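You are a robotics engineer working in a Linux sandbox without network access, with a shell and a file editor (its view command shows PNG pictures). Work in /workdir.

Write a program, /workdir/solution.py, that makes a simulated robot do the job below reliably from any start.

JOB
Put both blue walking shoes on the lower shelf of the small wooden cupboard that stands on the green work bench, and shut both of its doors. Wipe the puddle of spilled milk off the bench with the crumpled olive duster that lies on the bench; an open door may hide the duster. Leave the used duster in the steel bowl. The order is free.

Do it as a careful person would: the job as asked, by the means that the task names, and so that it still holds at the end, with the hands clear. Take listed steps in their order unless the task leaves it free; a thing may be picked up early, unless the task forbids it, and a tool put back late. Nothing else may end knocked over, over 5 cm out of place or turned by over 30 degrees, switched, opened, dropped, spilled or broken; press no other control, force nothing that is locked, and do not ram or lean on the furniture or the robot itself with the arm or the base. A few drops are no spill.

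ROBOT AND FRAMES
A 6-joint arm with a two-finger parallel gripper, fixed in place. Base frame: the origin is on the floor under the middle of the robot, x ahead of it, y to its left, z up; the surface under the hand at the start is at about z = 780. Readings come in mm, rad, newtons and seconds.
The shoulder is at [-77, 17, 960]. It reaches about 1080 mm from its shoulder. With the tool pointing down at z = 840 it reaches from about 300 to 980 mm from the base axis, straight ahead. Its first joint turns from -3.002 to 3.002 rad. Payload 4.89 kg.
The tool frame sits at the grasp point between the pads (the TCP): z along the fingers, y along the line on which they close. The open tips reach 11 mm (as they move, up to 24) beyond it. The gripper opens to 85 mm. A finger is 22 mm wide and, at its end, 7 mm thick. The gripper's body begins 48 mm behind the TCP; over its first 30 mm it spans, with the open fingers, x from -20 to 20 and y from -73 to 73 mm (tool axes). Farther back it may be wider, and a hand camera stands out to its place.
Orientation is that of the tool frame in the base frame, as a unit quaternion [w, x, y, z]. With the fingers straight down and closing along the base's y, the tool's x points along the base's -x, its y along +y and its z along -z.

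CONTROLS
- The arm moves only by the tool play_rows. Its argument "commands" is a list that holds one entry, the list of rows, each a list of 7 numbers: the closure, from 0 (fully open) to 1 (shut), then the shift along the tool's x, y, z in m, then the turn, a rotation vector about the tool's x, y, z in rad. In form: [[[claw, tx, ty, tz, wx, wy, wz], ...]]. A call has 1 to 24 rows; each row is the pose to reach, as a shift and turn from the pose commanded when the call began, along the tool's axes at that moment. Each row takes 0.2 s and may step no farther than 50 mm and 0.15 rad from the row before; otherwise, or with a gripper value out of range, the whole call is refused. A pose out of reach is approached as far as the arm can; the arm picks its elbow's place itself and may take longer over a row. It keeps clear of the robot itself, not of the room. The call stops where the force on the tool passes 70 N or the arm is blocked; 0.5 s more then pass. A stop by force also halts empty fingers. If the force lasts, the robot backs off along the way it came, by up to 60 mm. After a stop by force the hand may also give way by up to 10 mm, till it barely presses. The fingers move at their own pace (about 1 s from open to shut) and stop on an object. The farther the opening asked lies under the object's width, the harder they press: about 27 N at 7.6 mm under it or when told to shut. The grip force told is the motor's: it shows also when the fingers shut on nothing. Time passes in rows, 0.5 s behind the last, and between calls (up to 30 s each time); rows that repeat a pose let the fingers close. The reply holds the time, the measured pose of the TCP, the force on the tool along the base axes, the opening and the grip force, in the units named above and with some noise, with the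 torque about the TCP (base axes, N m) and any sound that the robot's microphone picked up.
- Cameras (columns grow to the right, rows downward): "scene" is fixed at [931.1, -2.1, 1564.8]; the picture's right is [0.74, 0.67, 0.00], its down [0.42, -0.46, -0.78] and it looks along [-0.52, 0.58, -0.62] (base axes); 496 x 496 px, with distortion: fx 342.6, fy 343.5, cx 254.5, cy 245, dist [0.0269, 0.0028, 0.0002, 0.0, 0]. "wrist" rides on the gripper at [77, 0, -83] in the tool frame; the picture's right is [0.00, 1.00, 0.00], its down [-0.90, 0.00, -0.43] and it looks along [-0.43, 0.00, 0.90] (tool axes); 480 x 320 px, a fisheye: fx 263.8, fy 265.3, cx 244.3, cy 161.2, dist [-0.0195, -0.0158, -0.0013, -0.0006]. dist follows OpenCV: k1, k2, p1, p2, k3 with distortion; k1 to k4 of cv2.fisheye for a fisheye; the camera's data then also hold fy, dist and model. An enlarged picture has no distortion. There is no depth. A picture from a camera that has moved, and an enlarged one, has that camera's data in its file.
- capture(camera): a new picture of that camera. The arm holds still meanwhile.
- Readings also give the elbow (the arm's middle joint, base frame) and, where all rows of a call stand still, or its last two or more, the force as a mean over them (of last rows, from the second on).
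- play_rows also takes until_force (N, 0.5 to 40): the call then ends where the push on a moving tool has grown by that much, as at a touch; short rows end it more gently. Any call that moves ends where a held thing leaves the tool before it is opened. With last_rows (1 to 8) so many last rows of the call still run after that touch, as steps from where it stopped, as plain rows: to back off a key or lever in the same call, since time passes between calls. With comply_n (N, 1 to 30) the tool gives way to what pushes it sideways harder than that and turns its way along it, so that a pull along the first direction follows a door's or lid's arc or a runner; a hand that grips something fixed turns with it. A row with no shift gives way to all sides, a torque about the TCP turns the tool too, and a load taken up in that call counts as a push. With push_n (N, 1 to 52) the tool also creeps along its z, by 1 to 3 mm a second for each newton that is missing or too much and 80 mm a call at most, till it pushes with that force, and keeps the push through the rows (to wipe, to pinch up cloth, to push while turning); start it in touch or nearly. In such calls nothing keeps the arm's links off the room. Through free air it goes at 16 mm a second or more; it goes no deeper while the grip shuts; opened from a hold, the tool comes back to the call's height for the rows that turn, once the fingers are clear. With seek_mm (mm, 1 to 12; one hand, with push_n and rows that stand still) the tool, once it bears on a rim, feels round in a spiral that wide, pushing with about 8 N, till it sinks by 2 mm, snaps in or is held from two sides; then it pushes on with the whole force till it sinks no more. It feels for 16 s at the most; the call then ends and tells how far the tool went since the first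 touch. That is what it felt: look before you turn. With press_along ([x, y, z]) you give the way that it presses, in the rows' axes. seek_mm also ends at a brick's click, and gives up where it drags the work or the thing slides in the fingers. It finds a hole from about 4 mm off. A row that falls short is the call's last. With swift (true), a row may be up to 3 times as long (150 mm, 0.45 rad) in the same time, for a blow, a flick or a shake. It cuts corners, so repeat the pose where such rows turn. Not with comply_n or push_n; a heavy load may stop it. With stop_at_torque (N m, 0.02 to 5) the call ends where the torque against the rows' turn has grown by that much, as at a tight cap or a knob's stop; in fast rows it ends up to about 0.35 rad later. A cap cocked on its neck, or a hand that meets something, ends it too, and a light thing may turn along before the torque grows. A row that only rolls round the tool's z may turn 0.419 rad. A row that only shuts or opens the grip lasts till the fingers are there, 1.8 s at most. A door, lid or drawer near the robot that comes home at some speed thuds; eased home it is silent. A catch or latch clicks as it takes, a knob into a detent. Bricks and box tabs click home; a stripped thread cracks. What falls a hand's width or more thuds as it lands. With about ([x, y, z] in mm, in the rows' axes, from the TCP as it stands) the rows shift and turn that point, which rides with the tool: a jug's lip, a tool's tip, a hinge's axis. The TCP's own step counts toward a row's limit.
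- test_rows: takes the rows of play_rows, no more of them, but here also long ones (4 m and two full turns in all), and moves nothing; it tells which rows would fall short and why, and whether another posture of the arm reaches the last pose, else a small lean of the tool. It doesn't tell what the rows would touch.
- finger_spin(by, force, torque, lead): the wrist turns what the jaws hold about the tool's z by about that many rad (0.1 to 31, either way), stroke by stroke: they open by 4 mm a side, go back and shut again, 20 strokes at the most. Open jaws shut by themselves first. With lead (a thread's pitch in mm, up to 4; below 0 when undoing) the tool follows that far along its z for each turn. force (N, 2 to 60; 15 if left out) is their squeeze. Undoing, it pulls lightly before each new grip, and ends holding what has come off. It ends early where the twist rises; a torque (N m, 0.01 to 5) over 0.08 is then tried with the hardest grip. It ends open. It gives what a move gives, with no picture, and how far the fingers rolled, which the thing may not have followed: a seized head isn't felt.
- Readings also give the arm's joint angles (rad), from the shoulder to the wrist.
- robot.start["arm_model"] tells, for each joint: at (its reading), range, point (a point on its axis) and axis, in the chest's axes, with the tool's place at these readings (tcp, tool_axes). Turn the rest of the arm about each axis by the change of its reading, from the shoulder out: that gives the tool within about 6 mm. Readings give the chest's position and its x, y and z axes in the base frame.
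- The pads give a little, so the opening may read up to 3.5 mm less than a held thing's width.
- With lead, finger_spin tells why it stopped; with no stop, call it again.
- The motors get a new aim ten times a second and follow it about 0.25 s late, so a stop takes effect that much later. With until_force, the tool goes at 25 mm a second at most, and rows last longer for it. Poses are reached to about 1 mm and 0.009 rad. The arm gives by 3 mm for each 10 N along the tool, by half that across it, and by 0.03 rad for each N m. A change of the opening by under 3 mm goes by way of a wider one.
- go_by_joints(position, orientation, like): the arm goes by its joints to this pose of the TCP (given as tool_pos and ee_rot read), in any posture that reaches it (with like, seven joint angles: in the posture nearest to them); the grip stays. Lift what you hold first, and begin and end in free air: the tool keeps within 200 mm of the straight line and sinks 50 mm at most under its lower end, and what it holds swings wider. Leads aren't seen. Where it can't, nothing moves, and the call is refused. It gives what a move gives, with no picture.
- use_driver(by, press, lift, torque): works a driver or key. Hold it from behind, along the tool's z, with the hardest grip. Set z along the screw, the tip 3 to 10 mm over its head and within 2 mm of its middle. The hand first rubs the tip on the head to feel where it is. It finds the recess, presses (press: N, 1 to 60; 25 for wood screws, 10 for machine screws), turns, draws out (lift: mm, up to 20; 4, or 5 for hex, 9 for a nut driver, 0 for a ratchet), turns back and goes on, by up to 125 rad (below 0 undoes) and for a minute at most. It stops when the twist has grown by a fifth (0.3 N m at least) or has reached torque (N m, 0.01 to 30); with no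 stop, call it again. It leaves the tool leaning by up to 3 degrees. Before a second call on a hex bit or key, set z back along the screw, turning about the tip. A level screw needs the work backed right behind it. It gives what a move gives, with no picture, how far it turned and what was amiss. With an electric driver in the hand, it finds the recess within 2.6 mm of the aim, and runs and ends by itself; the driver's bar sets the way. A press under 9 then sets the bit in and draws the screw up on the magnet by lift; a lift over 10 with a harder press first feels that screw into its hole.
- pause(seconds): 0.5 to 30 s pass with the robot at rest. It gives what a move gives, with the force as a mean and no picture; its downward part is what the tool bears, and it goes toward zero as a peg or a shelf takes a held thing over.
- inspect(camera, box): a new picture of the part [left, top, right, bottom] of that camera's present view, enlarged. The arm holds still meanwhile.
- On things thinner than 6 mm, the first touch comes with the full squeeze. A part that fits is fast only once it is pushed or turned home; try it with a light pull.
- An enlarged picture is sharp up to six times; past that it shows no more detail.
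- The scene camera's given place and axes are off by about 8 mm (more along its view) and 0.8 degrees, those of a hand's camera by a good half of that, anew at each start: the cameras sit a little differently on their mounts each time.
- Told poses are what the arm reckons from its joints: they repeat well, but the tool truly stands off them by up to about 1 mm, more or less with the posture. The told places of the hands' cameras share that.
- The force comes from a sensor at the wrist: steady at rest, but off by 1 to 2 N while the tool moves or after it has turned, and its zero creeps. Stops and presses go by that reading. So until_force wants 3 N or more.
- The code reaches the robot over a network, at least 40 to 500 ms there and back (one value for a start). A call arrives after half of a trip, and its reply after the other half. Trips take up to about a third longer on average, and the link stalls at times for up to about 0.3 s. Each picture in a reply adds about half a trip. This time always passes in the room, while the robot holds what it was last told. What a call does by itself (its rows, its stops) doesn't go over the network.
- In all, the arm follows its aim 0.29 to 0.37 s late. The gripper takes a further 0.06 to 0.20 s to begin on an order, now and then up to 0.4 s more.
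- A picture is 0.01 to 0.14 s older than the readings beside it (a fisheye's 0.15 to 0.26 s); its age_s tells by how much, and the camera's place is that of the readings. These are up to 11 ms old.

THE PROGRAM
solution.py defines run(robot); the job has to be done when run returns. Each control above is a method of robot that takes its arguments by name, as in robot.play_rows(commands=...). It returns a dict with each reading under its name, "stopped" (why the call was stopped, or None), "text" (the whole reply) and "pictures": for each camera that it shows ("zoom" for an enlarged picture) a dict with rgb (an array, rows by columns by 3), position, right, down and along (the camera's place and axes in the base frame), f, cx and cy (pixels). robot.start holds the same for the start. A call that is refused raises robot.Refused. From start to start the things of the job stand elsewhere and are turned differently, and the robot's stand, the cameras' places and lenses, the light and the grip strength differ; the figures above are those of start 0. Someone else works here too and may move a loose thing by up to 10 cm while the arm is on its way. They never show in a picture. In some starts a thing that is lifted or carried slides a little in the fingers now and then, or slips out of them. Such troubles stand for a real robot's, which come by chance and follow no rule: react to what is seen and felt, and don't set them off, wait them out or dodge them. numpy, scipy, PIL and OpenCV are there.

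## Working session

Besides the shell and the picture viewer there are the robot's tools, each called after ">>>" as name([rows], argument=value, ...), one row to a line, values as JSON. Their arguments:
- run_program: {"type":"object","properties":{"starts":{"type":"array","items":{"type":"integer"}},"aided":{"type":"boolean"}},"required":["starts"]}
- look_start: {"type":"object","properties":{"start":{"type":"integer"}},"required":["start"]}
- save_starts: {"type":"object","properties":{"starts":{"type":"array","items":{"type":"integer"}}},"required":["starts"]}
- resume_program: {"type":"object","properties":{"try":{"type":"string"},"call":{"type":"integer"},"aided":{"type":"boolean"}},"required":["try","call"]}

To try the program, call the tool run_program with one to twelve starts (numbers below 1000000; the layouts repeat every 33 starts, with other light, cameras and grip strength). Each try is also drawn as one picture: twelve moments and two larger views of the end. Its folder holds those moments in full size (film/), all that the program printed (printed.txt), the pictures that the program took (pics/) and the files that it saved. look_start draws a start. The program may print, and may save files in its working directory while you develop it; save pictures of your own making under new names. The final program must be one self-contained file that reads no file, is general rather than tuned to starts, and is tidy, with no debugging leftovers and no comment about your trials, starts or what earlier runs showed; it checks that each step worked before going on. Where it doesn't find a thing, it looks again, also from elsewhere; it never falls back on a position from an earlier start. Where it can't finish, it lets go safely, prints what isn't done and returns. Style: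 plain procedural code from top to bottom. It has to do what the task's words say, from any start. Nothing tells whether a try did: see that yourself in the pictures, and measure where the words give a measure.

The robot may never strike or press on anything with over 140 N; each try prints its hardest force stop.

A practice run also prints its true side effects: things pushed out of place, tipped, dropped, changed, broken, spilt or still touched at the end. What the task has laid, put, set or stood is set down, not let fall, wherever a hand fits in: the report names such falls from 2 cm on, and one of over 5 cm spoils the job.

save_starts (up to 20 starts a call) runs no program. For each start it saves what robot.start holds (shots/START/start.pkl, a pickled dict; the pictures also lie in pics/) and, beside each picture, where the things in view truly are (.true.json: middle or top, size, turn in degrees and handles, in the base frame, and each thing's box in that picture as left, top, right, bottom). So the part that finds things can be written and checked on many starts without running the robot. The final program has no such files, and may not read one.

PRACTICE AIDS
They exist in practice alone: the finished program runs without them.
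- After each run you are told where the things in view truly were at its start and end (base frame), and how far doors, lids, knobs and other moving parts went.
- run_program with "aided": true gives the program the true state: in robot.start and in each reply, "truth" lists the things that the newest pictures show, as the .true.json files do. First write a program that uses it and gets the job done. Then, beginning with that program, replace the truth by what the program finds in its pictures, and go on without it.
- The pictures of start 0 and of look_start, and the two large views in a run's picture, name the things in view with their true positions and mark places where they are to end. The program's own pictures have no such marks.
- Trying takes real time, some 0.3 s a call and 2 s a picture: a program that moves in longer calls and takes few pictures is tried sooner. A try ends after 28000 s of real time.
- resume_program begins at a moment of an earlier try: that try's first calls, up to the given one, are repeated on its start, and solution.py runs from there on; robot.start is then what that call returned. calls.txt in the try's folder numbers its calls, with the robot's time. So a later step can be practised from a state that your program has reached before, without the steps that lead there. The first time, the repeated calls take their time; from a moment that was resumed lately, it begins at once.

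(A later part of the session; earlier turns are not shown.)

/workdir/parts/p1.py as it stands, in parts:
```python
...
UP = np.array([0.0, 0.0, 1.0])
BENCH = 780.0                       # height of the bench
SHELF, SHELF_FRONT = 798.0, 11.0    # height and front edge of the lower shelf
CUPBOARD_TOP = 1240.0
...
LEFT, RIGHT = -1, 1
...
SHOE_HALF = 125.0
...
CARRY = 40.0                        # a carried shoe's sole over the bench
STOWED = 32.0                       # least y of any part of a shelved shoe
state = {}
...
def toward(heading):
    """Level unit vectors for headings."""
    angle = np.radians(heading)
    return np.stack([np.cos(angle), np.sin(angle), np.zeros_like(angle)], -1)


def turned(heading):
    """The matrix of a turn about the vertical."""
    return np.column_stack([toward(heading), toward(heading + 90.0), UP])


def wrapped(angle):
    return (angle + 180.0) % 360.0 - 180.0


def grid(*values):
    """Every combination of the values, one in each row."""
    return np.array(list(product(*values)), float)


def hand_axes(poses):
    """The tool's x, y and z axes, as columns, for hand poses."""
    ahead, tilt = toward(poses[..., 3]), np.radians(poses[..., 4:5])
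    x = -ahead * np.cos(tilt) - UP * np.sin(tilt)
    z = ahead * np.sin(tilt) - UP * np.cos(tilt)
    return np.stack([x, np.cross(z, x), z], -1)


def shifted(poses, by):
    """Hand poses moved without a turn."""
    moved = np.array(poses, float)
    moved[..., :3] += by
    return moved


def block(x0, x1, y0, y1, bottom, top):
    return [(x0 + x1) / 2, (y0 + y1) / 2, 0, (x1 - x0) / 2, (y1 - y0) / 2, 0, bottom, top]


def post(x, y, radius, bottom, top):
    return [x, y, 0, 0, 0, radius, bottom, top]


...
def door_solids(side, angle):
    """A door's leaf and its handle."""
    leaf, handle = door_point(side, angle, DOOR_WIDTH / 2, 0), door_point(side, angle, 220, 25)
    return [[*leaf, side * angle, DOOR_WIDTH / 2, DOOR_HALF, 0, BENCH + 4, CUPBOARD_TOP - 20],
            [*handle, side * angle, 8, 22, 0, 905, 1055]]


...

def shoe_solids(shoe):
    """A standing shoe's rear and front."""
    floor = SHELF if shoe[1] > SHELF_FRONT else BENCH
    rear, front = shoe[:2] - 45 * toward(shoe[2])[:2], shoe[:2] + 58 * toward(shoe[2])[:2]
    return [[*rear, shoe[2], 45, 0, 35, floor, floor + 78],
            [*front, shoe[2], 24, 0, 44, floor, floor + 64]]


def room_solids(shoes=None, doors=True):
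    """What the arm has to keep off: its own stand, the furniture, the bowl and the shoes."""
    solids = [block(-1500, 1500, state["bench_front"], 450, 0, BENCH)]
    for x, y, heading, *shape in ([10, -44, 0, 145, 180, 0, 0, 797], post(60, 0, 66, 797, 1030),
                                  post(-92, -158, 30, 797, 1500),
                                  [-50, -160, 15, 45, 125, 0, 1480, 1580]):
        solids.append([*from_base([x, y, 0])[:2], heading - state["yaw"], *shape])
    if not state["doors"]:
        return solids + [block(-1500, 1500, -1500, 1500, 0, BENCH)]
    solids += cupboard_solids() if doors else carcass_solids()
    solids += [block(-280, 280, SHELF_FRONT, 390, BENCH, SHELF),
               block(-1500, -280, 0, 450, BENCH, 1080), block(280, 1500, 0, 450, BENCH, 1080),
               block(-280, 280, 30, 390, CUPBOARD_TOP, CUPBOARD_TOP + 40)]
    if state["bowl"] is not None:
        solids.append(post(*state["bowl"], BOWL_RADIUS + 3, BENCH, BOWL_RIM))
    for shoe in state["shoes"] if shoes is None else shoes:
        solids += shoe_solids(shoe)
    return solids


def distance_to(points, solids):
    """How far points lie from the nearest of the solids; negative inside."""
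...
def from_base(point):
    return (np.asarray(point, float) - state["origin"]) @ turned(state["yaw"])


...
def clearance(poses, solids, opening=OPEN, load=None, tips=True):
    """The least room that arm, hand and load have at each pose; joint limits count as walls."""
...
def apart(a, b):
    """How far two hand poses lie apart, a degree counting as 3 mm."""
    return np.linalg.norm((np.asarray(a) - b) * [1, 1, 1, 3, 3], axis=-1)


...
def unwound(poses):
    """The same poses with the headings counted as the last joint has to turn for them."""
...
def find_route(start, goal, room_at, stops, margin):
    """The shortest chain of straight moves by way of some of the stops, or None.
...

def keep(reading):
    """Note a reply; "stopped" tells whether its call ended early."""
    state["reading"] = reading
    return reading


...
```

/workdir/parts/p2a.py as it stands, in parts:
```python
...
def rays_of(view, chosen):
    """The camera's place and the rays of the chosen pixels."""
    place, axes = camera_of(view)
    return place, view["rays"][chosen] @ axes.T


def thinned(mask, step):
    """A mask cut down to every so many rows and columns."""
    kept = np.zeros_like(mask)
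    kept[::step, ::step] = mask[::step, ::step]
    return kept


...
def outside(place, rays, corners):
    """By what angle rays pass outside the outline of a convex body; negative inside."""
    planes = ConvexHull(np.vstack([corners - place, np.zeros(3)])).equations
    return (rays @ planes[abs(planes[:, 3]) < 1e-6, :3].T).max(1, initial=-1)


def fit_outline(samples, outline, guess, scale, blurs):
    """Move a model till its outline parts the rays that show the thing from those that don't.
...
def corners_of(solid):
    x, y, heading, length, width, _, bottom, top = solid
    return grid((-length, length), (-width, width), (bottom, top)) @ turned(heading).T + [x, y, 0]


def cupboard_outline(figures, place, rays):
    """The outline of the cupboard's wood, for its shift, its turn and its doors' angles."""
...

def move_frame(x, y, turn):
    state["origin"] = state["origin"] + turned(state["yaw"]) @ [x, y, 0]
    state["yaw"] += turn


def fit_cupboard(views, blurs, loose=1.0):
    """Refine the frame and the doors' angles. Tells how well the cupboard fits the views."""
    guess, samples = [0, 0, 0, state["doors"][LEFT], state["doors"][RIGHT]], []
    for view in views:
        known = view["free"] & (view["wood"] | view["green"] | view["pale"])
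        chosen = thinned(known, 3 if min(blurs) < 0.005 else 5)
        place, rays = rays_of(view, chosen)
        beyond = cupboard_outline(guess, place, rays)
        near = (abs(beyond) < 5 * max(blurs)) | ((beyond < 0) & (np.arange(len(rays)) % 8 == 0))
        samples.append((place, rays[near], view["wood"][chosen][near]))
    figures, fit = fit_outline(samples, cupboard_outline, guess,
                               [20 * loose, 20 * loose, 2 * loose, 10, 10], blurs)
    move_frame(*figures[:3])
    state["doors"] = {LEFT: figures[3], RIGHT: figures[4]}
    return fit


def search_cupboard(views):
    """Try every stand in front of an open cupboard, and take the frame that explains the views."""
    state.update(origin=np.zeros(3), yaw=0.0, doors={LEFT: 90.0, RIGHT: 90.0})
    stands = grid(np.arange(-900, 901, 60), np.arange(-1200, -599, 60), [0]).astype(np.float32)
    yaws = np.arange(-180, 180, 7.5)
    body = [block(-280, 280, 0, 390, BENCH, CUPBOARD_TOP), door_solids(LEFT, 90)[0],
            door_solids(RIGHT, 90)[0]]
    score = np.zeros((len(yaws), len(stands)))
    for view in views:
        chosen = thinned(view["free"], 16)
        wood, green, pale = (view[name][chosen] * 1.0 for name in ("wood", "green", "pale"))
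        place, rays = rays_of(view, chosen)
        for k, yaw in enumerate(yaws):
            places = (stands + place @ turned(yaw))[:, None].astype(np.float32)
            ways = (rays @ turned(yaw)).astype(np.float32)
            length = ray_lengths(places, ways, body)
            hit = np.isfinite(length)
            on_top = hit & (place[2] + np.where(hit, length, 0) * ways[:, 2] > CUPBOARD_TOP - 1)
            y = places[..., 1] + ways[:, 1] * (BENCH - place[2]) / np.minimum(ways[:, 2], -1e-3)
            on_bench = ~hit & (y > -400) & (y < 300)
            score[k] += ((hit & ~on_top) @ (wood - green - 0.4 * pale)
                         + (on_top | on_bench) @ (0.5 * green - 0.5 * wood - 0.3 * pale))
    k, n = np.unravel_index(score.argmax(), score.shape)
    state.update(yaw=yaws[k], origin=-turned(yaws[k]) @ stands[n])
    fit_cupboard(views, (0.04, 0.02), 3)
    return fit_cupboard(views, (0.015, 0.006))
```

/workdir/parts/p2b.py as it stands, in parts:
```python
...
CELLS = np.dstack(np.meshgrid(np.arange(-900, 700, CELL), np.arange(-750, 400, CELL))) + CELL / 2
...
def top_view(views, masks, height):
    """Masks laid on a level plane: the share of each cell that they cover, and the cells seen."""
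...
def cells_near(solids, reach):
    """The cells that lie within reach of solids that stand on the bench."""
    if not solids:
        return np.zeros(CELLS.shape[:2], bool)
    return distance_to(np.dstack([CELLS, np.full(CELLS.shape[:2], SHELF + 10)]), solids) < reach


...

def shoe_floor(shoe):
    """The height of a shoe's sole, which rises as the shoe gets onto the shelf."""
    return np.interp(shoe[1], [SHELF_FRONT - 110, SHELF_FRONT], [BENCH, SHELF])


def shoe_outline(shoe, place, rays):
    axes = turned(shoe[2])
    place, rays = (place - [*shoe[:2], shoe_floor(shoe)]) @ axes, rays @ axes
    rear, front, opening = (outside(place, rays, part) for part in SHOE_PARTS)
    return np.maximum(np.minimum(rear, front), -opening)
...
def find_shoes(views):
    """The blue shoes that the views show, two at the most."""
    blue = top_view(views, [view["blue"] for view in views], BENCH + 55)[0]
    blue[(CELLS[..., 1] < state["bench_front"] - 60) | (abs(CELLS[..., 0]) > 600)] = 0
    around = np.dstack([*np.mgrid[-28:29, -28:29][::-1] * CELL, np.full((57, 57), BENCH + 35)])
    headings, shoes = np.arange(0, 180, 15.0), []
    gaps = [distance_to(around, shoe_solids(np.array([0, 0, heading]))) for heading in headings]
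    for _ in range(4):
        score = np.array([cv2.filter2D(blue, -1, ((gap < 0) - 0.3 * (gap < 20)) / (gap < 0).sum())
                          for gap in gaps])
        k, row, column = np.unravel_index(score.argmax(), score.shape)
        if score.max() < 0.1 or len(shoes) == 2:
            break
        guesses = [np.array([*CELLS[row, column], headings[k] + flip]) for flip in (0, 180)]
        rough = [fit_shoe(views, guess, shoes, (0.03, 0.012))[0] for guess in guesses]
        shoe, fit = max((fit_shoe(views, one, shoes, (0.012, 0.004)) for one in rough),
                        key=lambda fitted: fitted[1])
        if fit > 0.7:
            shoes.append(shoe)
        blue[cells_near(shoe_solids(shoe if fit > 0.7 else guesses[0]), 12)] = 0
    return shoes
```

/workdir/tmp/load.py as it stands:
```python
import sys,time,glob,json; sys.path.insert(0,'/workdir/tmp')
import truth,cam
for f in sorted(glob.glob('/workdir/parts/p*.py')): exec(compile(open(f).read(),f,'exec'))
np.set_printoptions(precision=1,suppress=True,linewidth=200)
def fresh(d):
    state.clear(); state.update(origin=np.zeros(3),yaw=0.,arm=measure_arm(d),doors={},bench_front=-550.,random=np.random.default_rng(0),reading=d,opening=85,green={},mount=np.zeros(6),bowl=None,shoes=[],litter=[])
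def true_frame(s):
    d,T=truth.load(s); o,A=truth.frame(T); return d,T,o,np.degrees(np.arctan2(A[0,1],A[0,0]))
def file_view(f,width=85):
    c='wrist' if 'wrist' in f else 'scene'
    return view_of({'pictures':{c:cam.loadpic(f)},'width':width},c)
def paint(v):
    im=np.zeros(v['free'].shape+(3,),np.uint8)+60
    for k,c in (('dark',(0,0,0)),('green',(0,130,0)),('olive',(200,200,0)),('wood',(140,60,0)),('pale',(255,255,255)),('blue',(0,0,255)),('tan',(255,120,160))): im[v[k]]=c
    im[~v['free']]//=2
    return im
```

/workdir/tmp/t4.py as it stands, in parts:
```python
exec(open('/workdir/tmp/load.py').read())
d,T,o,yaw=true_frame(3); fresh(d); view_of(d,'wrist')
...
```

View /workdir/tmp/a.png

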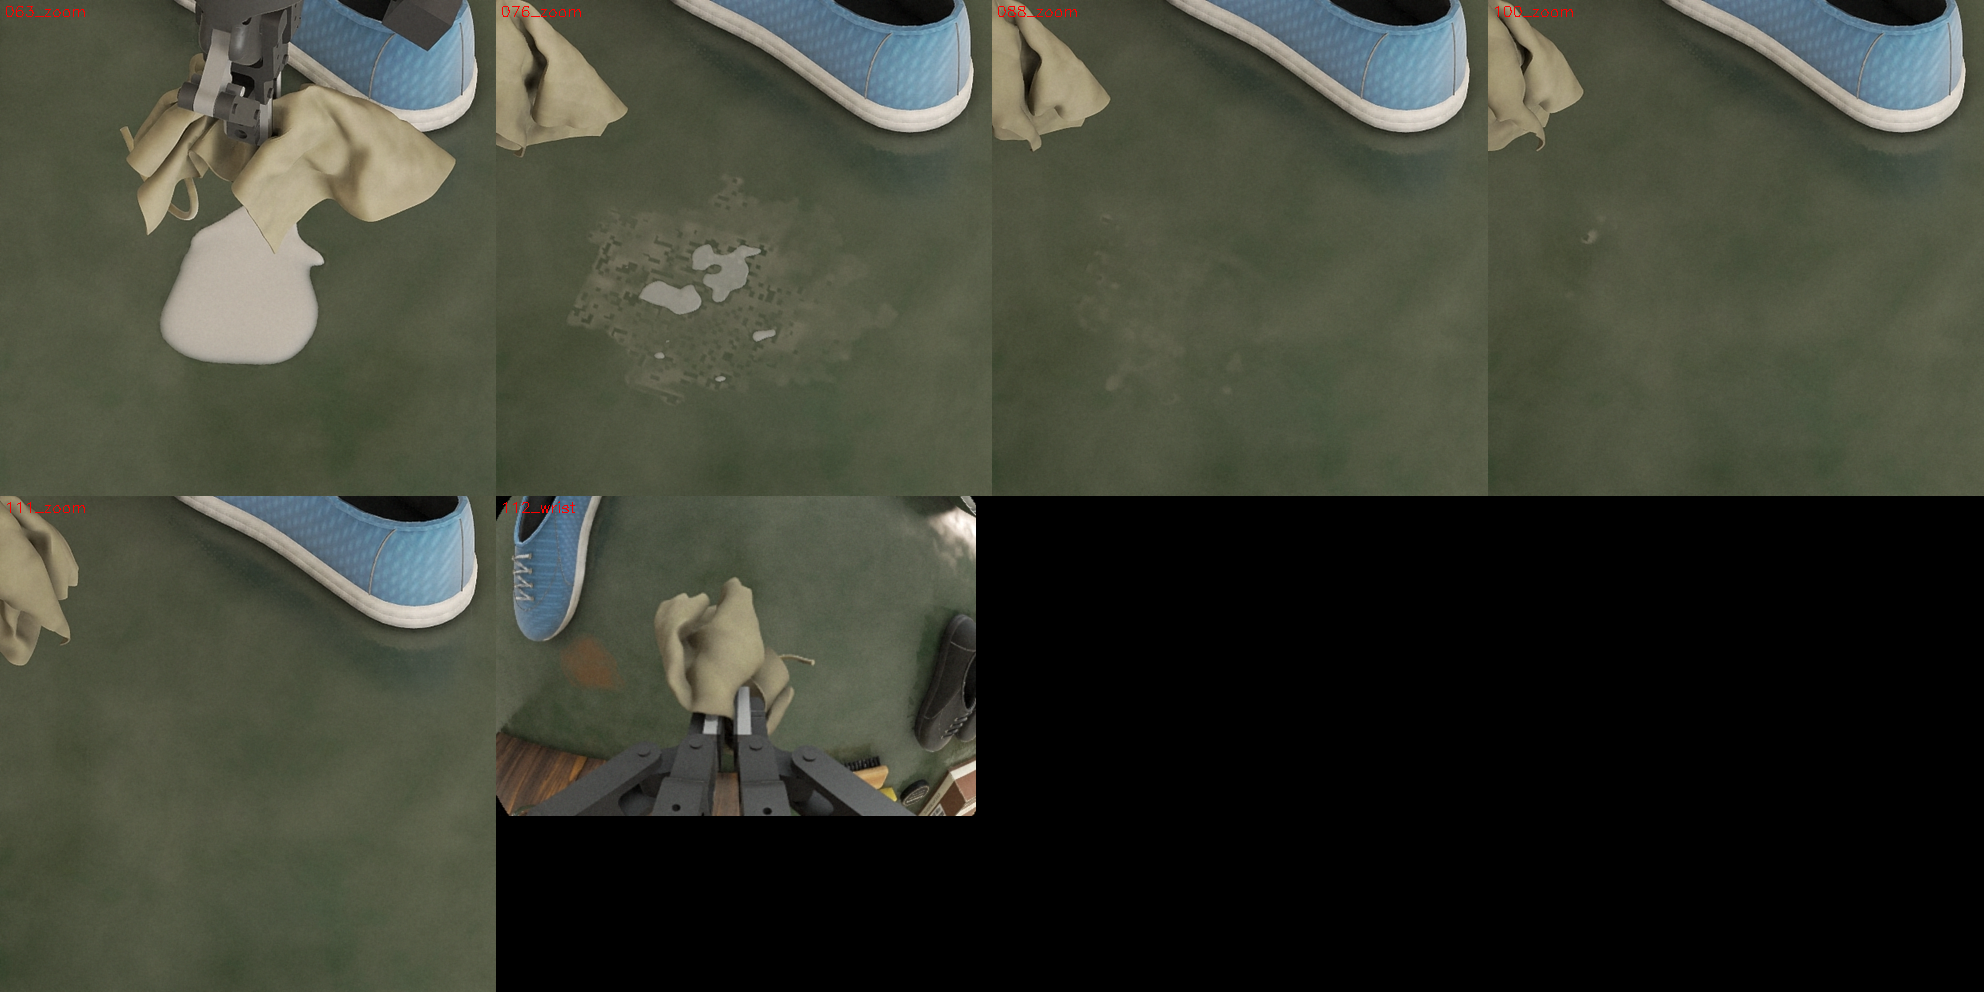

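```bash
cd /workdir && python3 - <<'E'
s=open('parts/p1.py').read()
s=s.replace('''def shoe_solids(shoe):
    """A standing shoe's rear and front."""
    floor = SHELF if shoe[1] > SHELF_FRONT else BENCH
''','''def shoe_floor(shoe):
    """The height of a shoe's sole, which rises as the shoe gets onto the shelf."""
    return np.interp(shoe[1], [SHELF_FRONT - 110, SHELF_FRONT], [BENCH, SHELF])


def shoe_solids(shoe):
    """A standing shoe's rear and front."""
    floor = shoe_floor(shoe)
''')
s=s.replace('''    if not state["doors"]:
        return solids + [block(-1500, 1500, -1500, 1500, 0, BENCH)]
''','''    if not state["surveyed"]:
        return solids + [block(-420, 420, -350, 450, BENCH, CUPBOARD_TOP + 30)]
''')
s=s.replace('''def keep(reading):
    """Note a reply; "stopped" tells whether its call ended early."""
''','''def keep(reading):
''')
open('parts/p1.py','w').write(s)
s=open('parts/p2b.py').read()
s=s.replace('''def shoe_floor(shoe):
    """The height of a shoe's sole, which rises as the shoe gets onto the shelf."""
    return np.interp(shoe[1], [SHELF_FRONT - 110, SHELF_FRONT], [BENCH, SHELF])


''','')
s=s.replace('''    """The blue shoes that the views show, two at the most."""
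    blue = top_view(views, [view["blue"] for view in views], BENCH + 55)[0]
''','''    """The blue shoes that the views show whole, but for what lies deep in the cupboard."""
    blue, seen = top_view(views, [view["blue"] for view in views], BENCH + 55)
''')
s=s.replace('''        if fit > 0.7:
            shoes.append(shoe)
        blue[cells_near(shoe_solids(shoe if fit > 0.7 else guesses[0]), 12)] = 0
''','''        covered = cells_near(shoe_solids(shoe), 0)
        if fit > 0.75 and (seen | (CELLS[..., 1] > 150))[covered].sum() > 0.85 * covered.sum():
            shoes.append(shoe)
        blue[cells_near(shoe_solids(shoe if fit > 0.75 else guesses[0]), 12)] = 0
''')
open('parts/p2b.py','w').write(s)
s=open('parts/p2a.py').read()
a=s.index('def fit_cupboard'); b=s.index('def search_cupboard')
s=s[:a]+'''def wood_sample(view, step):
    """The camera's place, rays to wood or to what is plainly not wood, and which they are."""
    chosen = thinned(view["free"] & (view["wood"] | view["green"] | view["pale"]), step)
    return (*rays_of(view, chosen), view["wood"][chosen])


def fit_cupboard(views, blurs, loose=1.0):
    """Refine the frame and the doors' angles. Tells how well the cupboard fits the views."""
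    guess, samples = [0, 0, 0, state["doors"][LEFT], state["doors"][RIGHT]], []
    for view in views:
        place, rays, wood = wood_sample(view, 3 if min(blurs) < 0.005 else 5)
        beyond = cupboard_outline(guess, place, rays)
        near = (abs(beyond) < 5 * max(blurs)) | ((beyond < 0) & (np.arange(len(rays)) % 8 == 0))
        samples.append((place, rays[near], wood[near]))
    (x, y, turn, left, right), fit = fit_outline(samples, cupboard_outline, guess,
                                                 [20 * loose, 20 * loose, 2 * loose, 10, 10], blurs)
    state.update(origin=state["origin"] + turned(state["yaw"]) @ [x, y, 0], yaw=state["yaw"] + turn,
                 doors={LEFT: left, RIGHT: right})
    return fit


def measure_doors(views):
    """Note for each door the angle at which the cupboard's outline fits the views best."""
    samples, angles = [wood_sample(view, 4) for view in views], np.arange(0.0, 116.0)
    for side, before in state["doors"].items():
        misses = 0.5 * abs(angles - before)
        for place, rays, wood in samples:
            rest = cupboard_outline([0, 0, 0, *({**state["doors"], side: 0}[k] for k in (LEFT, RIGHT))],
                                    place, rays)
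            rays, wood = rays[rest > 0], wood[rest > 0]
            misses += [((outside(place, rays, corners_of(door_solids(side, angle)[0])) < 0) != wood).sum()
                       for angle in angles]
        state["doors"][side] = angles[misses.argmin()]


'''+s[b:]
s=s.replace('''def move_frame(x, y, turn):
    state["origin"] = state["origin"] + turned(state["yaw"]) @ [x, y, 0]
    state["yaw"] += turn


''','')
open('parts/p2a.py','w').write(s)
s=open('tmp/load.py').read()
s=s.replace("green={},","green={},surveyed=True,")
open('tmp/load.py','w').write(s)
E
cat > parts/p3.py <<'E'


# ---------------------------------------------------------------- planning for the shoes

# A grip is (place along the shoe, height over its sole, lean toward the toe, camera at the toe).
SHELVING_GRIPS = [(-88, 46, 35, 0), (-90, 46, 45, 0), (-85, 46, 25, 0)]
TURNING_GRIPS = [(along, 38 + abs(lean) / 3, lean, flipped)
                 for lean, along in ((0, -35), (0, -60), (-20, -35), (15, -55), (0, -85), (-20, -60),
                                     (-35, -20), (-20, -85))
                 for flipped in (0, 1)] + [(-85, 46, 25, 1)] + SHELVING_GRIPS


def grip_poses(shoes, grip, floor=BENCH):
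    """The hand poses that hold shoes by a grip, their soles at the height of the floor."""
    along, height, lean, flipped = grip
    shoes = np.asarray(shoes, float)
    poses = np.zeros(shoes.shape[:-1] + (5,))
    poses[..., :2] = shoes[..., :2] + along * toward(shoes[..., 2])[..., :2]
    poses[..., 2:] = [floor + height, 180 * flipped, -lean if flipped else lean]
    poses[..., 3] += shoes[..., 2]
    return poses


def held_shoe(pose, grip):
    """Where the shoe is that a hand holds by this grip."""
    heading = pose[..., 3:4] - 180 * grip[3]
    return np.concatenate([pose[..., :2] - grip[0] * toward(heading[..., 0])[..., :2], heading], -1)


def shoe_balls(grip):
    """Balls in the tool frame that fill a shoe held by this grip."""
    along, radius = [-90, -55, -20, 15, 45, 70, 92], [35, 35, 35, 39, 44, 43, 35]
    pose = grip_poses([0, 0, 0], grip, 0)
    centres = np.column_stack([along, np.zeros(7), np.full(7, 39)])
    return np.column_stack([(centres - pose[:3]) @ hand_axes(pose), radius])


def shoe_front(shoes):
    """The least y of any part of each shoe."""
    rise = np.sin(np.radians(shoes[..., 2]))
    return shoes[..., 1] + np.minimum(-91 * rise - 34, 82 * rise - 43)


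def shoe_back(shoes):
    """The greatest y of any part of each shoe."""
    rise = np.sin(np.radians(shoes[..., 2]))
    return shoes[..., 1] + np.maximum(-91 * rise + 34, 82 * rise + 43)


def way_in(poses, solids):
    """For each grip pose: the best place to come to it from, and the least room on that way."""
    poses = np.atleast_2d(poses)
    back = -hand_axes(poses)[..., 2]
    places = np.array([shifted(poses, way) for way in (
        back * 110, back * 55 + UP * 55, UP * 100, back * [130, 130, 0] + UP * 60)])
    rooms = np.array([np.min([clearance(poses + part * (place - poses), solids)
                              for part in (0, 0.35, 0.7, 1)], 0) for place in places])
    best, each = rooms.clip(max=15).argmax(0), np.arange(len(poses))
    return places[best, each], rooms[best, each].clip(max=15)


def push_poses(shoes, lean):
    """The hand poses at which the fingertips just touch the heels of shoes on the shelf."""
    tip = 22 * np.sin(np.radians(lean))
    return grip_poses(shoes, (-SHOE_HALF - tip, 52, lean, 0), SHELF)


def pushed_home(shoes):
    """Where shoes stand once they are pushed along their length far enough into the cupboard."""
    rise = np.maximum(np.sin(np.radians(shoes[..., 2:3])), 0.3)
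    way = np.maximum(STOWED + 18 - shoe_front(shoes)[..., None], 0) / rise
    return shoes + way * toward(shoes[..., 2])


def room_beside(shoes, solids):
    """The least room round each of the shoes, standing on the shelf."""
    raised = [solid for solid in solids if solid[7] > SHELF]
    spine = np.array([-90, 0, 45, 85])[:, None] * toward(shoes[:, 2])[:, None] + [0, 0, SHELF + 39]
    return (distance_to(shoes[:, None] * [1, 1, 0] + spine, raised) - [35, 36, 44, 40]).min(1)


def shelf_places(grip, others):
    """The places on the shelf where this grip can set a shoe down, the best first, with costs."""
    heels = grid(np.arange(-190, 191, 15), np.arange(60, -46, -15), (90, 83, 76, 97, 104))
    shoes = heels + SHOE_HALF * toward(heels[:, 2])
    solids, home = room_solids(others), pushed_home(shoes)
    raised = [solid for solid in solids if solid[7] > SHELF]
    poses, load = grip_poses(shoes, grip, SHELF), shoe_balls(grip)
    room = np.min([clearance(poses, solids), clearance(poses, raised, load=load),
                   clearance(shifted(poses, UP * (BENCH + CARRY - SHELF)), raised, load=load),
                   clearance(shifted(poses, -60 * toward(shoes[:, 2]) + 45 * UP), solids)], 0)
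    pushing = np.max([clearance(push_poses(home, lean), solids, PUSHING) for lean in PUSH_LEANS], 0)
    beside, push = room_beside(home, solids), np.linalg.norm(home - shoes, axis=1)
    usable = (room >= 10) & (beside >= 12) & ((push == 0) | (pushing >= 8))
    wanted = np.clip(from_base(state["arm"]["foot"])[0] / 2 - 60, -200, 80)
    first = all(other[1] < SHELF_FRONT for other in others)
    cost = (abs(heels[:, 0] - wanted) * (1.0 if first else 0.15) + 0.6 * push + 50 * (push > 0)
            + 2 * abs(heels[:, 2] - 90) + 0.2 * abs(heels[:, 1] - 60)
            - 2 * np.minimum(room, 22) - np.minimum(beside, 35))
    order = np.argsort(np.where(usable, cost, np.inf))[:usable.sum()]
    return shoes[order], cost[order]


def carry_route(shoe, place, grip, solids, height):
    """A level route for a held shoe, or None."""
    random, load, level = state["random"], shoe_balls(grip), BENCH + height
    ends = unwound(grip_poses([shoe, place], grip, level))
    headings = held_shoe(ends, grip)[:, 2]
    low, high = [-300, state["bench_front"], headings.min() - 25], [330, 0, headings.max() + 25]
    near = [end + random.normal(0, [45, 45, 14], (45, 3)) for end in (shoe, place)]
    backed = [place - far * toward(place[2]) for far in (60, 120, 180, 240, 300)]
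    stops = grip_poses(np.vstack([backed, *near, random.uniform(low, high, (600, 3))]), grip, level)
    return find_route(*ends, lambda poses: clearance(poses, solids, 66, load), stops, 14)


def route_length(route):
    return apart(route[1:], route[:-1]).sum()


def plan_shelving(shoe, others, places, litter, height):
    """The best way to take a shoe straight to the shelf: (cost, grip, route), or None."""
    solids, plans = room_solids(others) + litter, []
    for rank, grip in enumerate(SHELVING_GRIPS):
        spots, costs = places[grip]
        room = way_in(grip_poses(shoe, grip, shoe_floor(shoe)), solids)[1][0]
        if len(spots) and room >= 8:
            plans.append((costs[0] - 2 * room + 5 * rank, grip, spots[0]))
    for cost, grip, place in sorted(plans, key=lambda plan: plan[0]):
        route = carry_route(shoe, place, grip, solids, height)
        if route is not None:
            return cost + 0.1 * route_length(route), grip, route
    return None


def staging_spots(places, solids):
    """Places on the bench from which a shoe can be shelved, and the cost of shelving it."""
    raised = [solid for solid in solids if solid[7] > BENCH]
    spots = grid(np.arange(-180, 221, 40), np.arange(state["bench_front"] + 110, -150, 40),
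                 (90, 60, 120, 30, 150, 0))
    cost = np.full(len(spots), np.inf)
    for grip, (on_shelf, costs) in places.items():
        if len(on_shelf):
            poses = grip_poses(spots, grip)
            room = np.minimum(way_in(poses, solids)[1],
                              clearance(poses, raised, load=shoe_balls(grip)) - 8)
            far = np.linalg.norm((spots - on_shelf[0]) * [1, 0.5, 2], axis=1)
            cost = np.minimum(cost, np.where(room >= 13, costs[0] + 0.3 * far, np.inf))
    return spots[np.isfinite(cost)], cost[np.isfinite(cost)]


def plan_setting(shoe, spots, costs, solids, height, suits=lambda spot: True):
    """The best way to move a shoe to one of the spots on the bench: (cost, grip, route), or None."""
    plans = []
    for rank, grip in enumerate(TURNING_GRIPS):
        pick = unwound(grip_poses(shoe, grip, shoe_floor(shoe)))
        room = way_in(pick, solids)[1][0]
        if room >= 3 and len(spots):
            poses = unwound(grip_poses(spots, grip))
            total = costs + 0.15 * apart(poses, pick) - 6 * room + 2 * rank
            total[way_in(poses, solids)[1] < 12] = np.inf
            plans += [(total[k] + 15 * n, grip, spots[k])
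                      for n, k in enumerate(np.argsort(total)[:12:3]) if np.isfinite(total[k])]
    for cost, grip, spot in sorted(plans, key=lambda plan: plan[0])[:8]:
        route = carry_route(shoe, spot, grip, solids, height)
        if route is not None and suits(spot):
            return cost + 0.1 * route_length(route), grip, route
    return None


def plan_turning(shoe, others, places, litter, height):
    """A way to set a shoe down on the bench so that it can be shelved from there, or None."""
    solids = room_solids(others) + litter
    return plan_setting(shoe, *staging_spots(places, solids), solids, height,
                        lambda spot: plan_shelving(spot, others, places, litter, CARRY))


def plan_freeing(shoe, others, places, litter, height):
    """A way to set a cramped shoe down in the open, for another grip from there, or None."""
    solids = room_solids(others) + litter
    spots = grid(np.arange(-120, 121, 40), np.arange(state["bench_front"] + 130, -190, 40),
                 shoe[2] + np.arange(-90, 91, 30))
    room = room_beside(spots, solids)
    good = (room > 30) & (np.linalg.norm((spots - shoe) * [1, 1, 2], axis=1) > 80)
    cost = abs(wrapped(spots[:, 2] - 90)) - np.minimum(room, 120)
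    return plan_setting(shoe, spots[good], cost[good], solids, height)


def plan_move(shoes, others_of):
    """Which of the shoes to move next and how: (shoe, grip, route), or None."""
    places = [{grip: shelf_places(grip, others_of(shoe)) for grip in SHELVING_GRIPS} for shoe in shoes]
    for litter, height in ((state["litter"], CARRY), ([], 55), ([], 100)):
        for planner in (plan_shelving, plan_turning, plan_freeing):
            plans = [(planner(shoe, others_of(shoe), on_shelf, litter, height), shoe)
                     for shoe, on_shelf in zip(shoes, places)]
            plans = [(plan[0], shoe, *plan[1:]) for plan, shoe in plans if plan]
            if plans:
                return min(plans, key=lambda plan: plan[0])[1:]
    return None
E
python3 - <<'E'
s=open('/workdir/parts/p3.py').read()
s=s.replace('''def plan_move(shoes, others_of):''','''def others_of(shoe):
    return [other for other in state["shoes"] if other is not shoe]


def plan_move(shoes):''')
s=s.replace('''for flipped in (0, 1)] + [(-85, 46, 25, 1)] + SHELVING_GRIPS
''','''for flipped in (0, 1)] + [(-85, 46, 25, 1)] + SHELVING_GRIPS
PUSHING, PUSH_LEANS = 30.0, (45, 58, 33)      # the opening and the leans for pushing a heel
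''')
open('/workdir/parts/p3.py','w').write(s)
E
cat > tmp/plantest.py <<'E'
exec(open('/workdir/tmp/load.py').read())
np.set_printoptions(precision=0)
def setup(s):
    d,T,o,yaw=true_frame(s); fresh(d)
    state.update(origin=o,yaw=yaw,doors={-1:95.,1:80.})
    state['bowl']=[from_base(t['centre'])[:2] for t in T if 'bowl' in t['name']][0]
    state['shoes']=[np.r_[from_base(t['centre'])[:2],wrapped(t['yaw']-yaw)] for t in T if t['name']=='walking shoe']
    state['litter']=[post(-240,-385,50,780,825),[400,-224,20,35,5,16,780,825]]
    return d
if __name__=='__main__':
  for s in map(int,sys.argv[1:]):
    d=setup(s); out=f'{s} foot {from_base(state["arm"]["foot"])[:2]}'
    for k in range(7):
        todo=[x for x in state['shoes'] if x[1]<40]
        if not todo: break
        t=time.time(); p=plan_move(todo)
        if p is None: out+=f'\n   FAIL {time.time()-t:.1f}s'; break
        shoe,grip,route=p; place=held_shoe(route[-1],grip); place[2]=wrapped(place[2])
        out+=f'\n   {shoe} -> {place} heel {shoe_front(place):.0f} grip {np.array(grip)} n{len(route)} len {route_length(route):.0f} z{route[0,2]-grip[1]-780:.0f} {time.time()-t:.1f}s'
        state['shoes']=others_of(shoe)+[pushed_home(place) if place[1]>40 else place]
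    print(out,flush=True)
E
export OMP_NUM_THREADS=1 OPENBLAS_NUM_THREADS=1; python3 tmp/plantest.py $(seq 0 15) > tmp/pa.txt 2>&1 & python3 tmp/plantest.py $(seq 16 32) > tmp/pb.txt 2>&1; wait; cat tmp/pa.txt tmp/pb.txt
```

```text
0 foot [-470. -974.]
   [ -78. -385.   84.] -> [-160.  125.   90.] heel 0 grip [-90  46  45   0] n2 len 515 z40 0.9s
   [ 163. -515.    0.] -> [-70.  76.  76.] heel -46 grip [-88  46  35   0] n3 len 587 z40 0.5s
1 foot [-587. -832.]
   [ -67. -435.   73.] -> [-175.  184.   97.] heel 60 grip [-90  46  45   0] n2 len 624 z40 1.1s
   [ 315. -402.   22.] -> [-55. 155.  90.] heel 30 grip [-90  46  45   0] n3 len 803 z40 0.6s
2 foot [-221. -882.]
   [ 285. -377. -177.] -> [-160.  125.   90.] heel 0 grip [-85  46  25   0] n4 len 905 z40 1.1s
   [  18. -172.  -85.] -> [  20. -160.   30.] heel -240 grip [-35.  38.   0.   0.] n2 len 348 z40 1.8s
   [  20. -160.   30.] -> [-25. 185.  90.] heel 60 grip [-90  46  45   0] n2 len 351 z40 0.4s
3 foot [ -80. -864.]
   [ -51. -339.   68.] -> [-100.  185.   90.] heel 60 grip [-90  46  45   0] n2 len 522 z40 1.1s
   [ 239. -387.   68.] -> [ 20. 185.  90.] heel 60 grip [-90  46  45   0] n6 len 726 z40 0.7s
4 foot [-588. -832.]
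   [  99. -176.   19.] -> [-175.  184.   97.] heel 60 grip [-90  46  45   0] n3 len 427 z40 0.9s
   [ -74. -415. -115.] -> [-55. 125.  90.] heel 0 grip [-88  46  35   0] n3 len 820 z40 0.6s
5 foot [-130. -814.]
   [ 297. -454.    2.] -> [-115.  185.   90.] heel 60 grip [-90  46  45   0] n7 len 946 z40 1.3s
   [ -96. -119.  -23.] -> [  20. -160.   30.] heel -239 grip [-35.  38.   0.   0.] n2 len 211 z40 1.9s
   [  20. -160.   30.] -> [ 20. 185.  90.] heel 60 grip [-90  46  45   0] n2 len 358 z40 0.5s
6 foot [-230. -814.]
   [-123. -266.  -87.] -> [-175.  155.   90.] heel 30 grip [-88  46  35   0] n3 len 674 z40 1.1s
   [  89. -435.   67.] -> [-40. 155.  90.] heel 30 grip [-88  46  35   0] n2 len 595 z40 0.5s
7 foot [ -37. -882.]
   [ 147. -447.   36.] -> [-85. 185.  90.] heel 60 grip [-90  46  45   0] n4 len 689 z40 1.1s
   [-106. -191.  -61.] -> [ 35. 124.  83.] heel -0 grip [-85  46  25   0] n3 len 502 z40 0.5s
8 foot [ -38. -882.]
   [ 141. -329. -180.] -> [-85. 185.  90.] heel 60 grip [-90  46  45   0] n4 len 666 z40 1.3s
   [ 204. -471.   14.] -> [ 50. 184.  83.] heel 60 grip [-90  46  45   0] n3 len 672 z40 0.5s
9 foot [ -80. -864.]
   [ 246. -438.   37.] -> [-100.  185.   90.] heel 60 grip [-90  46  45   0] n9 len 1016 z40 1.4s
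   [-123. -174. -119.] -> [ -20. -160.  120.] heel -273 grip [-35.  38.   0.   0.] n2 len 380 z40 2.3s
   [ -20. -160.  120.] -> [ 20. 185.  90.] heel 60 grip [-90  46  45   0] n3 len 351 z40 0.5s
10 foot [ -37. -882.]
   [ -89. -185.  -96.] -> [-100. -160.  150.] heel -240 grip [-35.  38.   0.   1.] n2 len 343 z40 2.4s
   [-100. -160.  150.] -> [-85. 185.  90.] heel 60 grip [-90  46  45   0] n2 len 355 z40 0.9s
   FAIL 2.5s
11 foot [  13. -832.]
   [-191. -150.  118.] -> [-55. 185.  90.] heel 60 grip [-90  46  45   0] n2 len 348 z40 0.9s
   [  83. -293.  159.] -> [-100. -160.  120.] heel -273 grip [-35.  38.   0.   0.] n2 len 257 z40 2.2s
   [-100. -160.  120.] -> [-175.  185.   90.] heel 60 grip [-90  46  45   0] n2 len 365 z40 0.5s
12 foot [-587. -831.]
   [-127. -156.   58.] -> [-130.  125.   90.] heel 0 grip [-85  46  25   0] n3 len 310 z40 1.4s
   [ -21. -343.    1.] -> [-25.  79.  83.] heel -45 grip [-85  46  25   0] n2 len 425 z40 0.5s
13 foot [-221. -882.]
   [ -87. -140.  102.] -> [-160.  155.   90.] heel 30 grip [-88  46  35   0] n2 len 309 z40 0.9s
   [  30. -464.  151.] -> [ -20. -160.  120.] heel -273 grip [-35.  38.   0.   0.] n2 len 312 z40 2.0s
   [ -20. -160.  120.] -> [-25. 185.  90.] heel 60 grip [-90  46  45   0] n2 len 348 z40 0.5s
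14 foot [-130. -864.]
   [ 152. -328.  115.] -> [-130.  185.   90.] heel 60 grip [-90  46  45   0] n2 len 602 z40 0.9s
   [ -97. -397.   97.] -> [  5. 125.  90.] heel 0 grip [-85  46  25   0] n2 len 530 z40 0.5s
15 foot [-180. -664.]
   [-124. -194. -118.] -> [-100. -160.  150.] heel -240 grip [-35.  38.   0.   1.] n2 len 279 z40 2.8s
   [-100. -160.  150.] -> [-145.  185.   90.] heel 60 grip [-90  46  45   0] n2 len 371 z40 0.9s
   [ -63. -493. -179.] -> [ -20. -160.  120.] heel -273 grip [-55.  43.  15.   1.] n2 len 339 z40 1.2s
   [ -20. -160.  120.] -> [-10. 185.  90.] heel 60 grip [-90  46  45   0] n2 len 347 z40 0.4s
16 foot [  20. -764.]
   [  63. -263.  -92.] -> [  20. -160.   30.] heel -240 grip [-35.  38.   0.   0.] n2 len 377 z40 2.6s
   [  20. -160.   30.] -> [-55. 185.  90.] heel 60 grip [-90  46  45   0] n2 len 350 z40 0.9s
   [ -76. -440. -104.] -> [-140. -160.  120.] heel -273 grip [-35.  38.   0.   1.] n3 len 497 z40 1.7s
   [-140. -160.  120.] -> [-175.  185.   90.] heel 60 grip [-90  46  45   0] n2 len 354 z40 0.4s
17 foot [ -38. -882.]
   [ 220. -438.  -39.] -> [-85. 185.  90.] heel 60 grip [-90  46  45   0] n7 len 955 z40 1.2s
   [ -58. -334. -114.] -> [ 35. 124.  83.] heel -0 grip [-85  46  25   0] n5 len 683 z40 0.6s
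18 foot [ -22. -781.]
   [  88. -399.  -58.] -> [-70. 155.  90.] heel 30 grip [-88  46  35   0] n3 len 607 z40 0.9s
   [ -79. -354.   90.] -> [  20. -160.   90.] heel -285 grip [-35.  38.   0.   0.] n2 len 217 z40 1.8s
   [  20. -160.   90.] -> [ 65. 184.  83.] heel 60 grip [-90  46  45   0] n3 len 350 z40 0.5s
19 foot [ -38. -882.]
   [ -74. -262.  115.] -> [-85. 185.  90.] heel 60 grip [-90  46  45   0] n2 len 447 z40 0.8s
   [ 224. -361.  -59.] -> [ 100. -160.   30.] heel -240 grip [-35.  38.   0.   0.] n5 len 427 z40 1.7s
   [ 100. -160.   30.] -> [ 50. 184.  83.] heel 60 grip [-90  46  45   0] n2 len 340 z40 0.4s
20 foot [-221. -882.]
   [  73. -231.   82.] -> [-175.  185.   90.] heel 60 grip [-90  46  45   0] n3 len 479 z40 1.1s
   [ -85. -447.  -97.] -> [-40. 185.  90.] heel 60 grip [-90  46  45   0] n3 len 727 z40 0.5s
21 foot [-138. -781.]
   [ 122. -418.   85.] -> [-130.  125.   90.] heel 0 grip [-85  46  25   0] n3 len 616 z40 1.0s
   [ -72. -307. -107.] -> [ -20. -200.  150.] heel -280 grip [-35.  38.   0.   1.] n2 len 322 z40 2.0s
   [ -20. -200.  150.] -> [  5. 185.  90.] heel 60 grip [-90  46  45   0] n3 len 409 z40 0.5s
22 foot [  13. -832.]
   [ 124. -450.  119.] -> [-55. 185.  90.] heel 60 grip [-90  46  45   0] n3 len 674 z40 1.2s
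   [ -80. -262. -111.] -> [-175.  154.   97.] heel 30 grip [-88  46  35   0] n5 len 942 z40 0.6s
23 foot [-221. -882.]
   [ -85. -422.   81.] -> [-160.  125.   90.] heel 0 grip [-85  46  25   0] n2 len 550 z40 1.0s
   [ 228. -340. -172.] -> [-25. 125.  90.] heel 0 grip [-85  46  25   0] n3 len 706 z40 0.6s
24 foot [ -30. -914.]
   [ 158. -309.  -14.] -> [-70. 185.  90.] heel 60 grip [-90  46  45   0] n3 len 833 z40 1.0s
   [-141. -218.  -87.] -> [-100. -160.  150.] heel -240 grip [-35.  38.   0.   1.] n2 len 376 z40 1.7s
   [-100. -160.  150.] -> [-175.  185.   90.] heel 60 grip [-90  46  45   0] n2 len 382 z40 0.4s
25 foot [ -80. -864.]
   [ 146. -285.  128.] -> [-100.  185.   90.] heel 60 grip [-90  46  45   0] n3 len 562 z40 0.9s
   [ -90. -451. -111.] -> [  20. -160.  120.] heel -273 grip [-35.  38.   0.   1.] n2 len 464 z40 1.7s
   [  20. -160.  120.] -> [ 20. 185.  90.] heel 60 grip [-90  46  45   0] n3 len 351 z40 0.5s
26 foot [ -80. -864.]
   [ -37. -152.   93.] -> [-100.  185.   90.] heel 60 grip [-90  46  45   0] n2 len 344 z40 0.9s
   [ 258. -379. -143.] -> [  60. -160.  120.] heel -273 grip [-35.  38.   0.   1.] n3 len 436 z40 1.9s
   [  60. -160.  120.] -> [ 20. 185.  90.] heel 60 grip [-90  46  45   0] n3 len 366 z40 0.5s
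27 foot [-138. -781.]
   [ -73. -120. -109.] -> [-100. -160.  150.] heel -240 grip [-35.  38.   0.   1.] n2 len 317 z40 15.6s
   [-100. -160.  150.] -> [-130.  185.   90.] heel 60 grip [-90  46  45   0] n2 len 366 z40 1.0s
   [ 223. -434.  117.] -> [  5. 185.  90.] heel 60 grip [-90  46  45   0] n3 len 674 z40 0.5s
28 foot [-223. -882.]
   [-103. -233.  -97.] -> [-160.  125.   90.] heel 0 grip [-85  46  25   0] n3 len 621 z40 0.9s
   [ 191. -396. -143.] -> [  20. -160.  120.] heel -273 grip [-35.  38.   0.   1.] n3 len 401 z40 1.4s
   [  20. -160.  120.] -> [-25. 185.  90.] heel 60 grip [-90  46  45   0] n2 len 356 z40 0.4s
29 foot [ -30. -914.]
   [  30. -151.   61.] -> [-70. 185.  90.] heel 60 grip [-90  46  45   0] n2 len 341 z40 1.2s
   [ 285. -395.    1.] -> [-175.  185.   90.] heel 60 grip [-90  46  45   0] n6 len 870 z40 0.8s
30 foot [  20. -664.]
   [-144. -166.  164.] -> [-55. 185.  90.] heel 60 grip [-90  46  45   0] n2 len 362 z40 0.8s
   [ 134. -273.   66.] -> [-100. -160.   90.] heel -285 grip [-35.  38.   0.   0.] n2 len 256 z40 1.7s
   [-100. -160.   90.] -> [-175.  185.   90.] heel 60 grip [-90  46  45   0] n3 len 356 z40 0.5s
31 foot [-587. -831.]
   [ -79. -354.   90.] -> [-175.  184.   97.] heel 60 grip [-90  46  45   0] n2 len 545 z40 1.1s
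   [ 122. -361.    3.] -> [-55. 155.  90.] heel 30 grip [-90  46  45   0] n3 len 540 z40 0.6s
32 foot [ -80. -864.]
   [ 142. -243.  109.] -> [-100.  185.   90.] heel 60 grip [-90  46  45   0] n2 len 506 z40 1.3s
   [ -22. -390.  -87.] -> [ 20. 185.  90.] heel 60 grip [-90  46  45   0] n2 len 664 z40 0.5s
```

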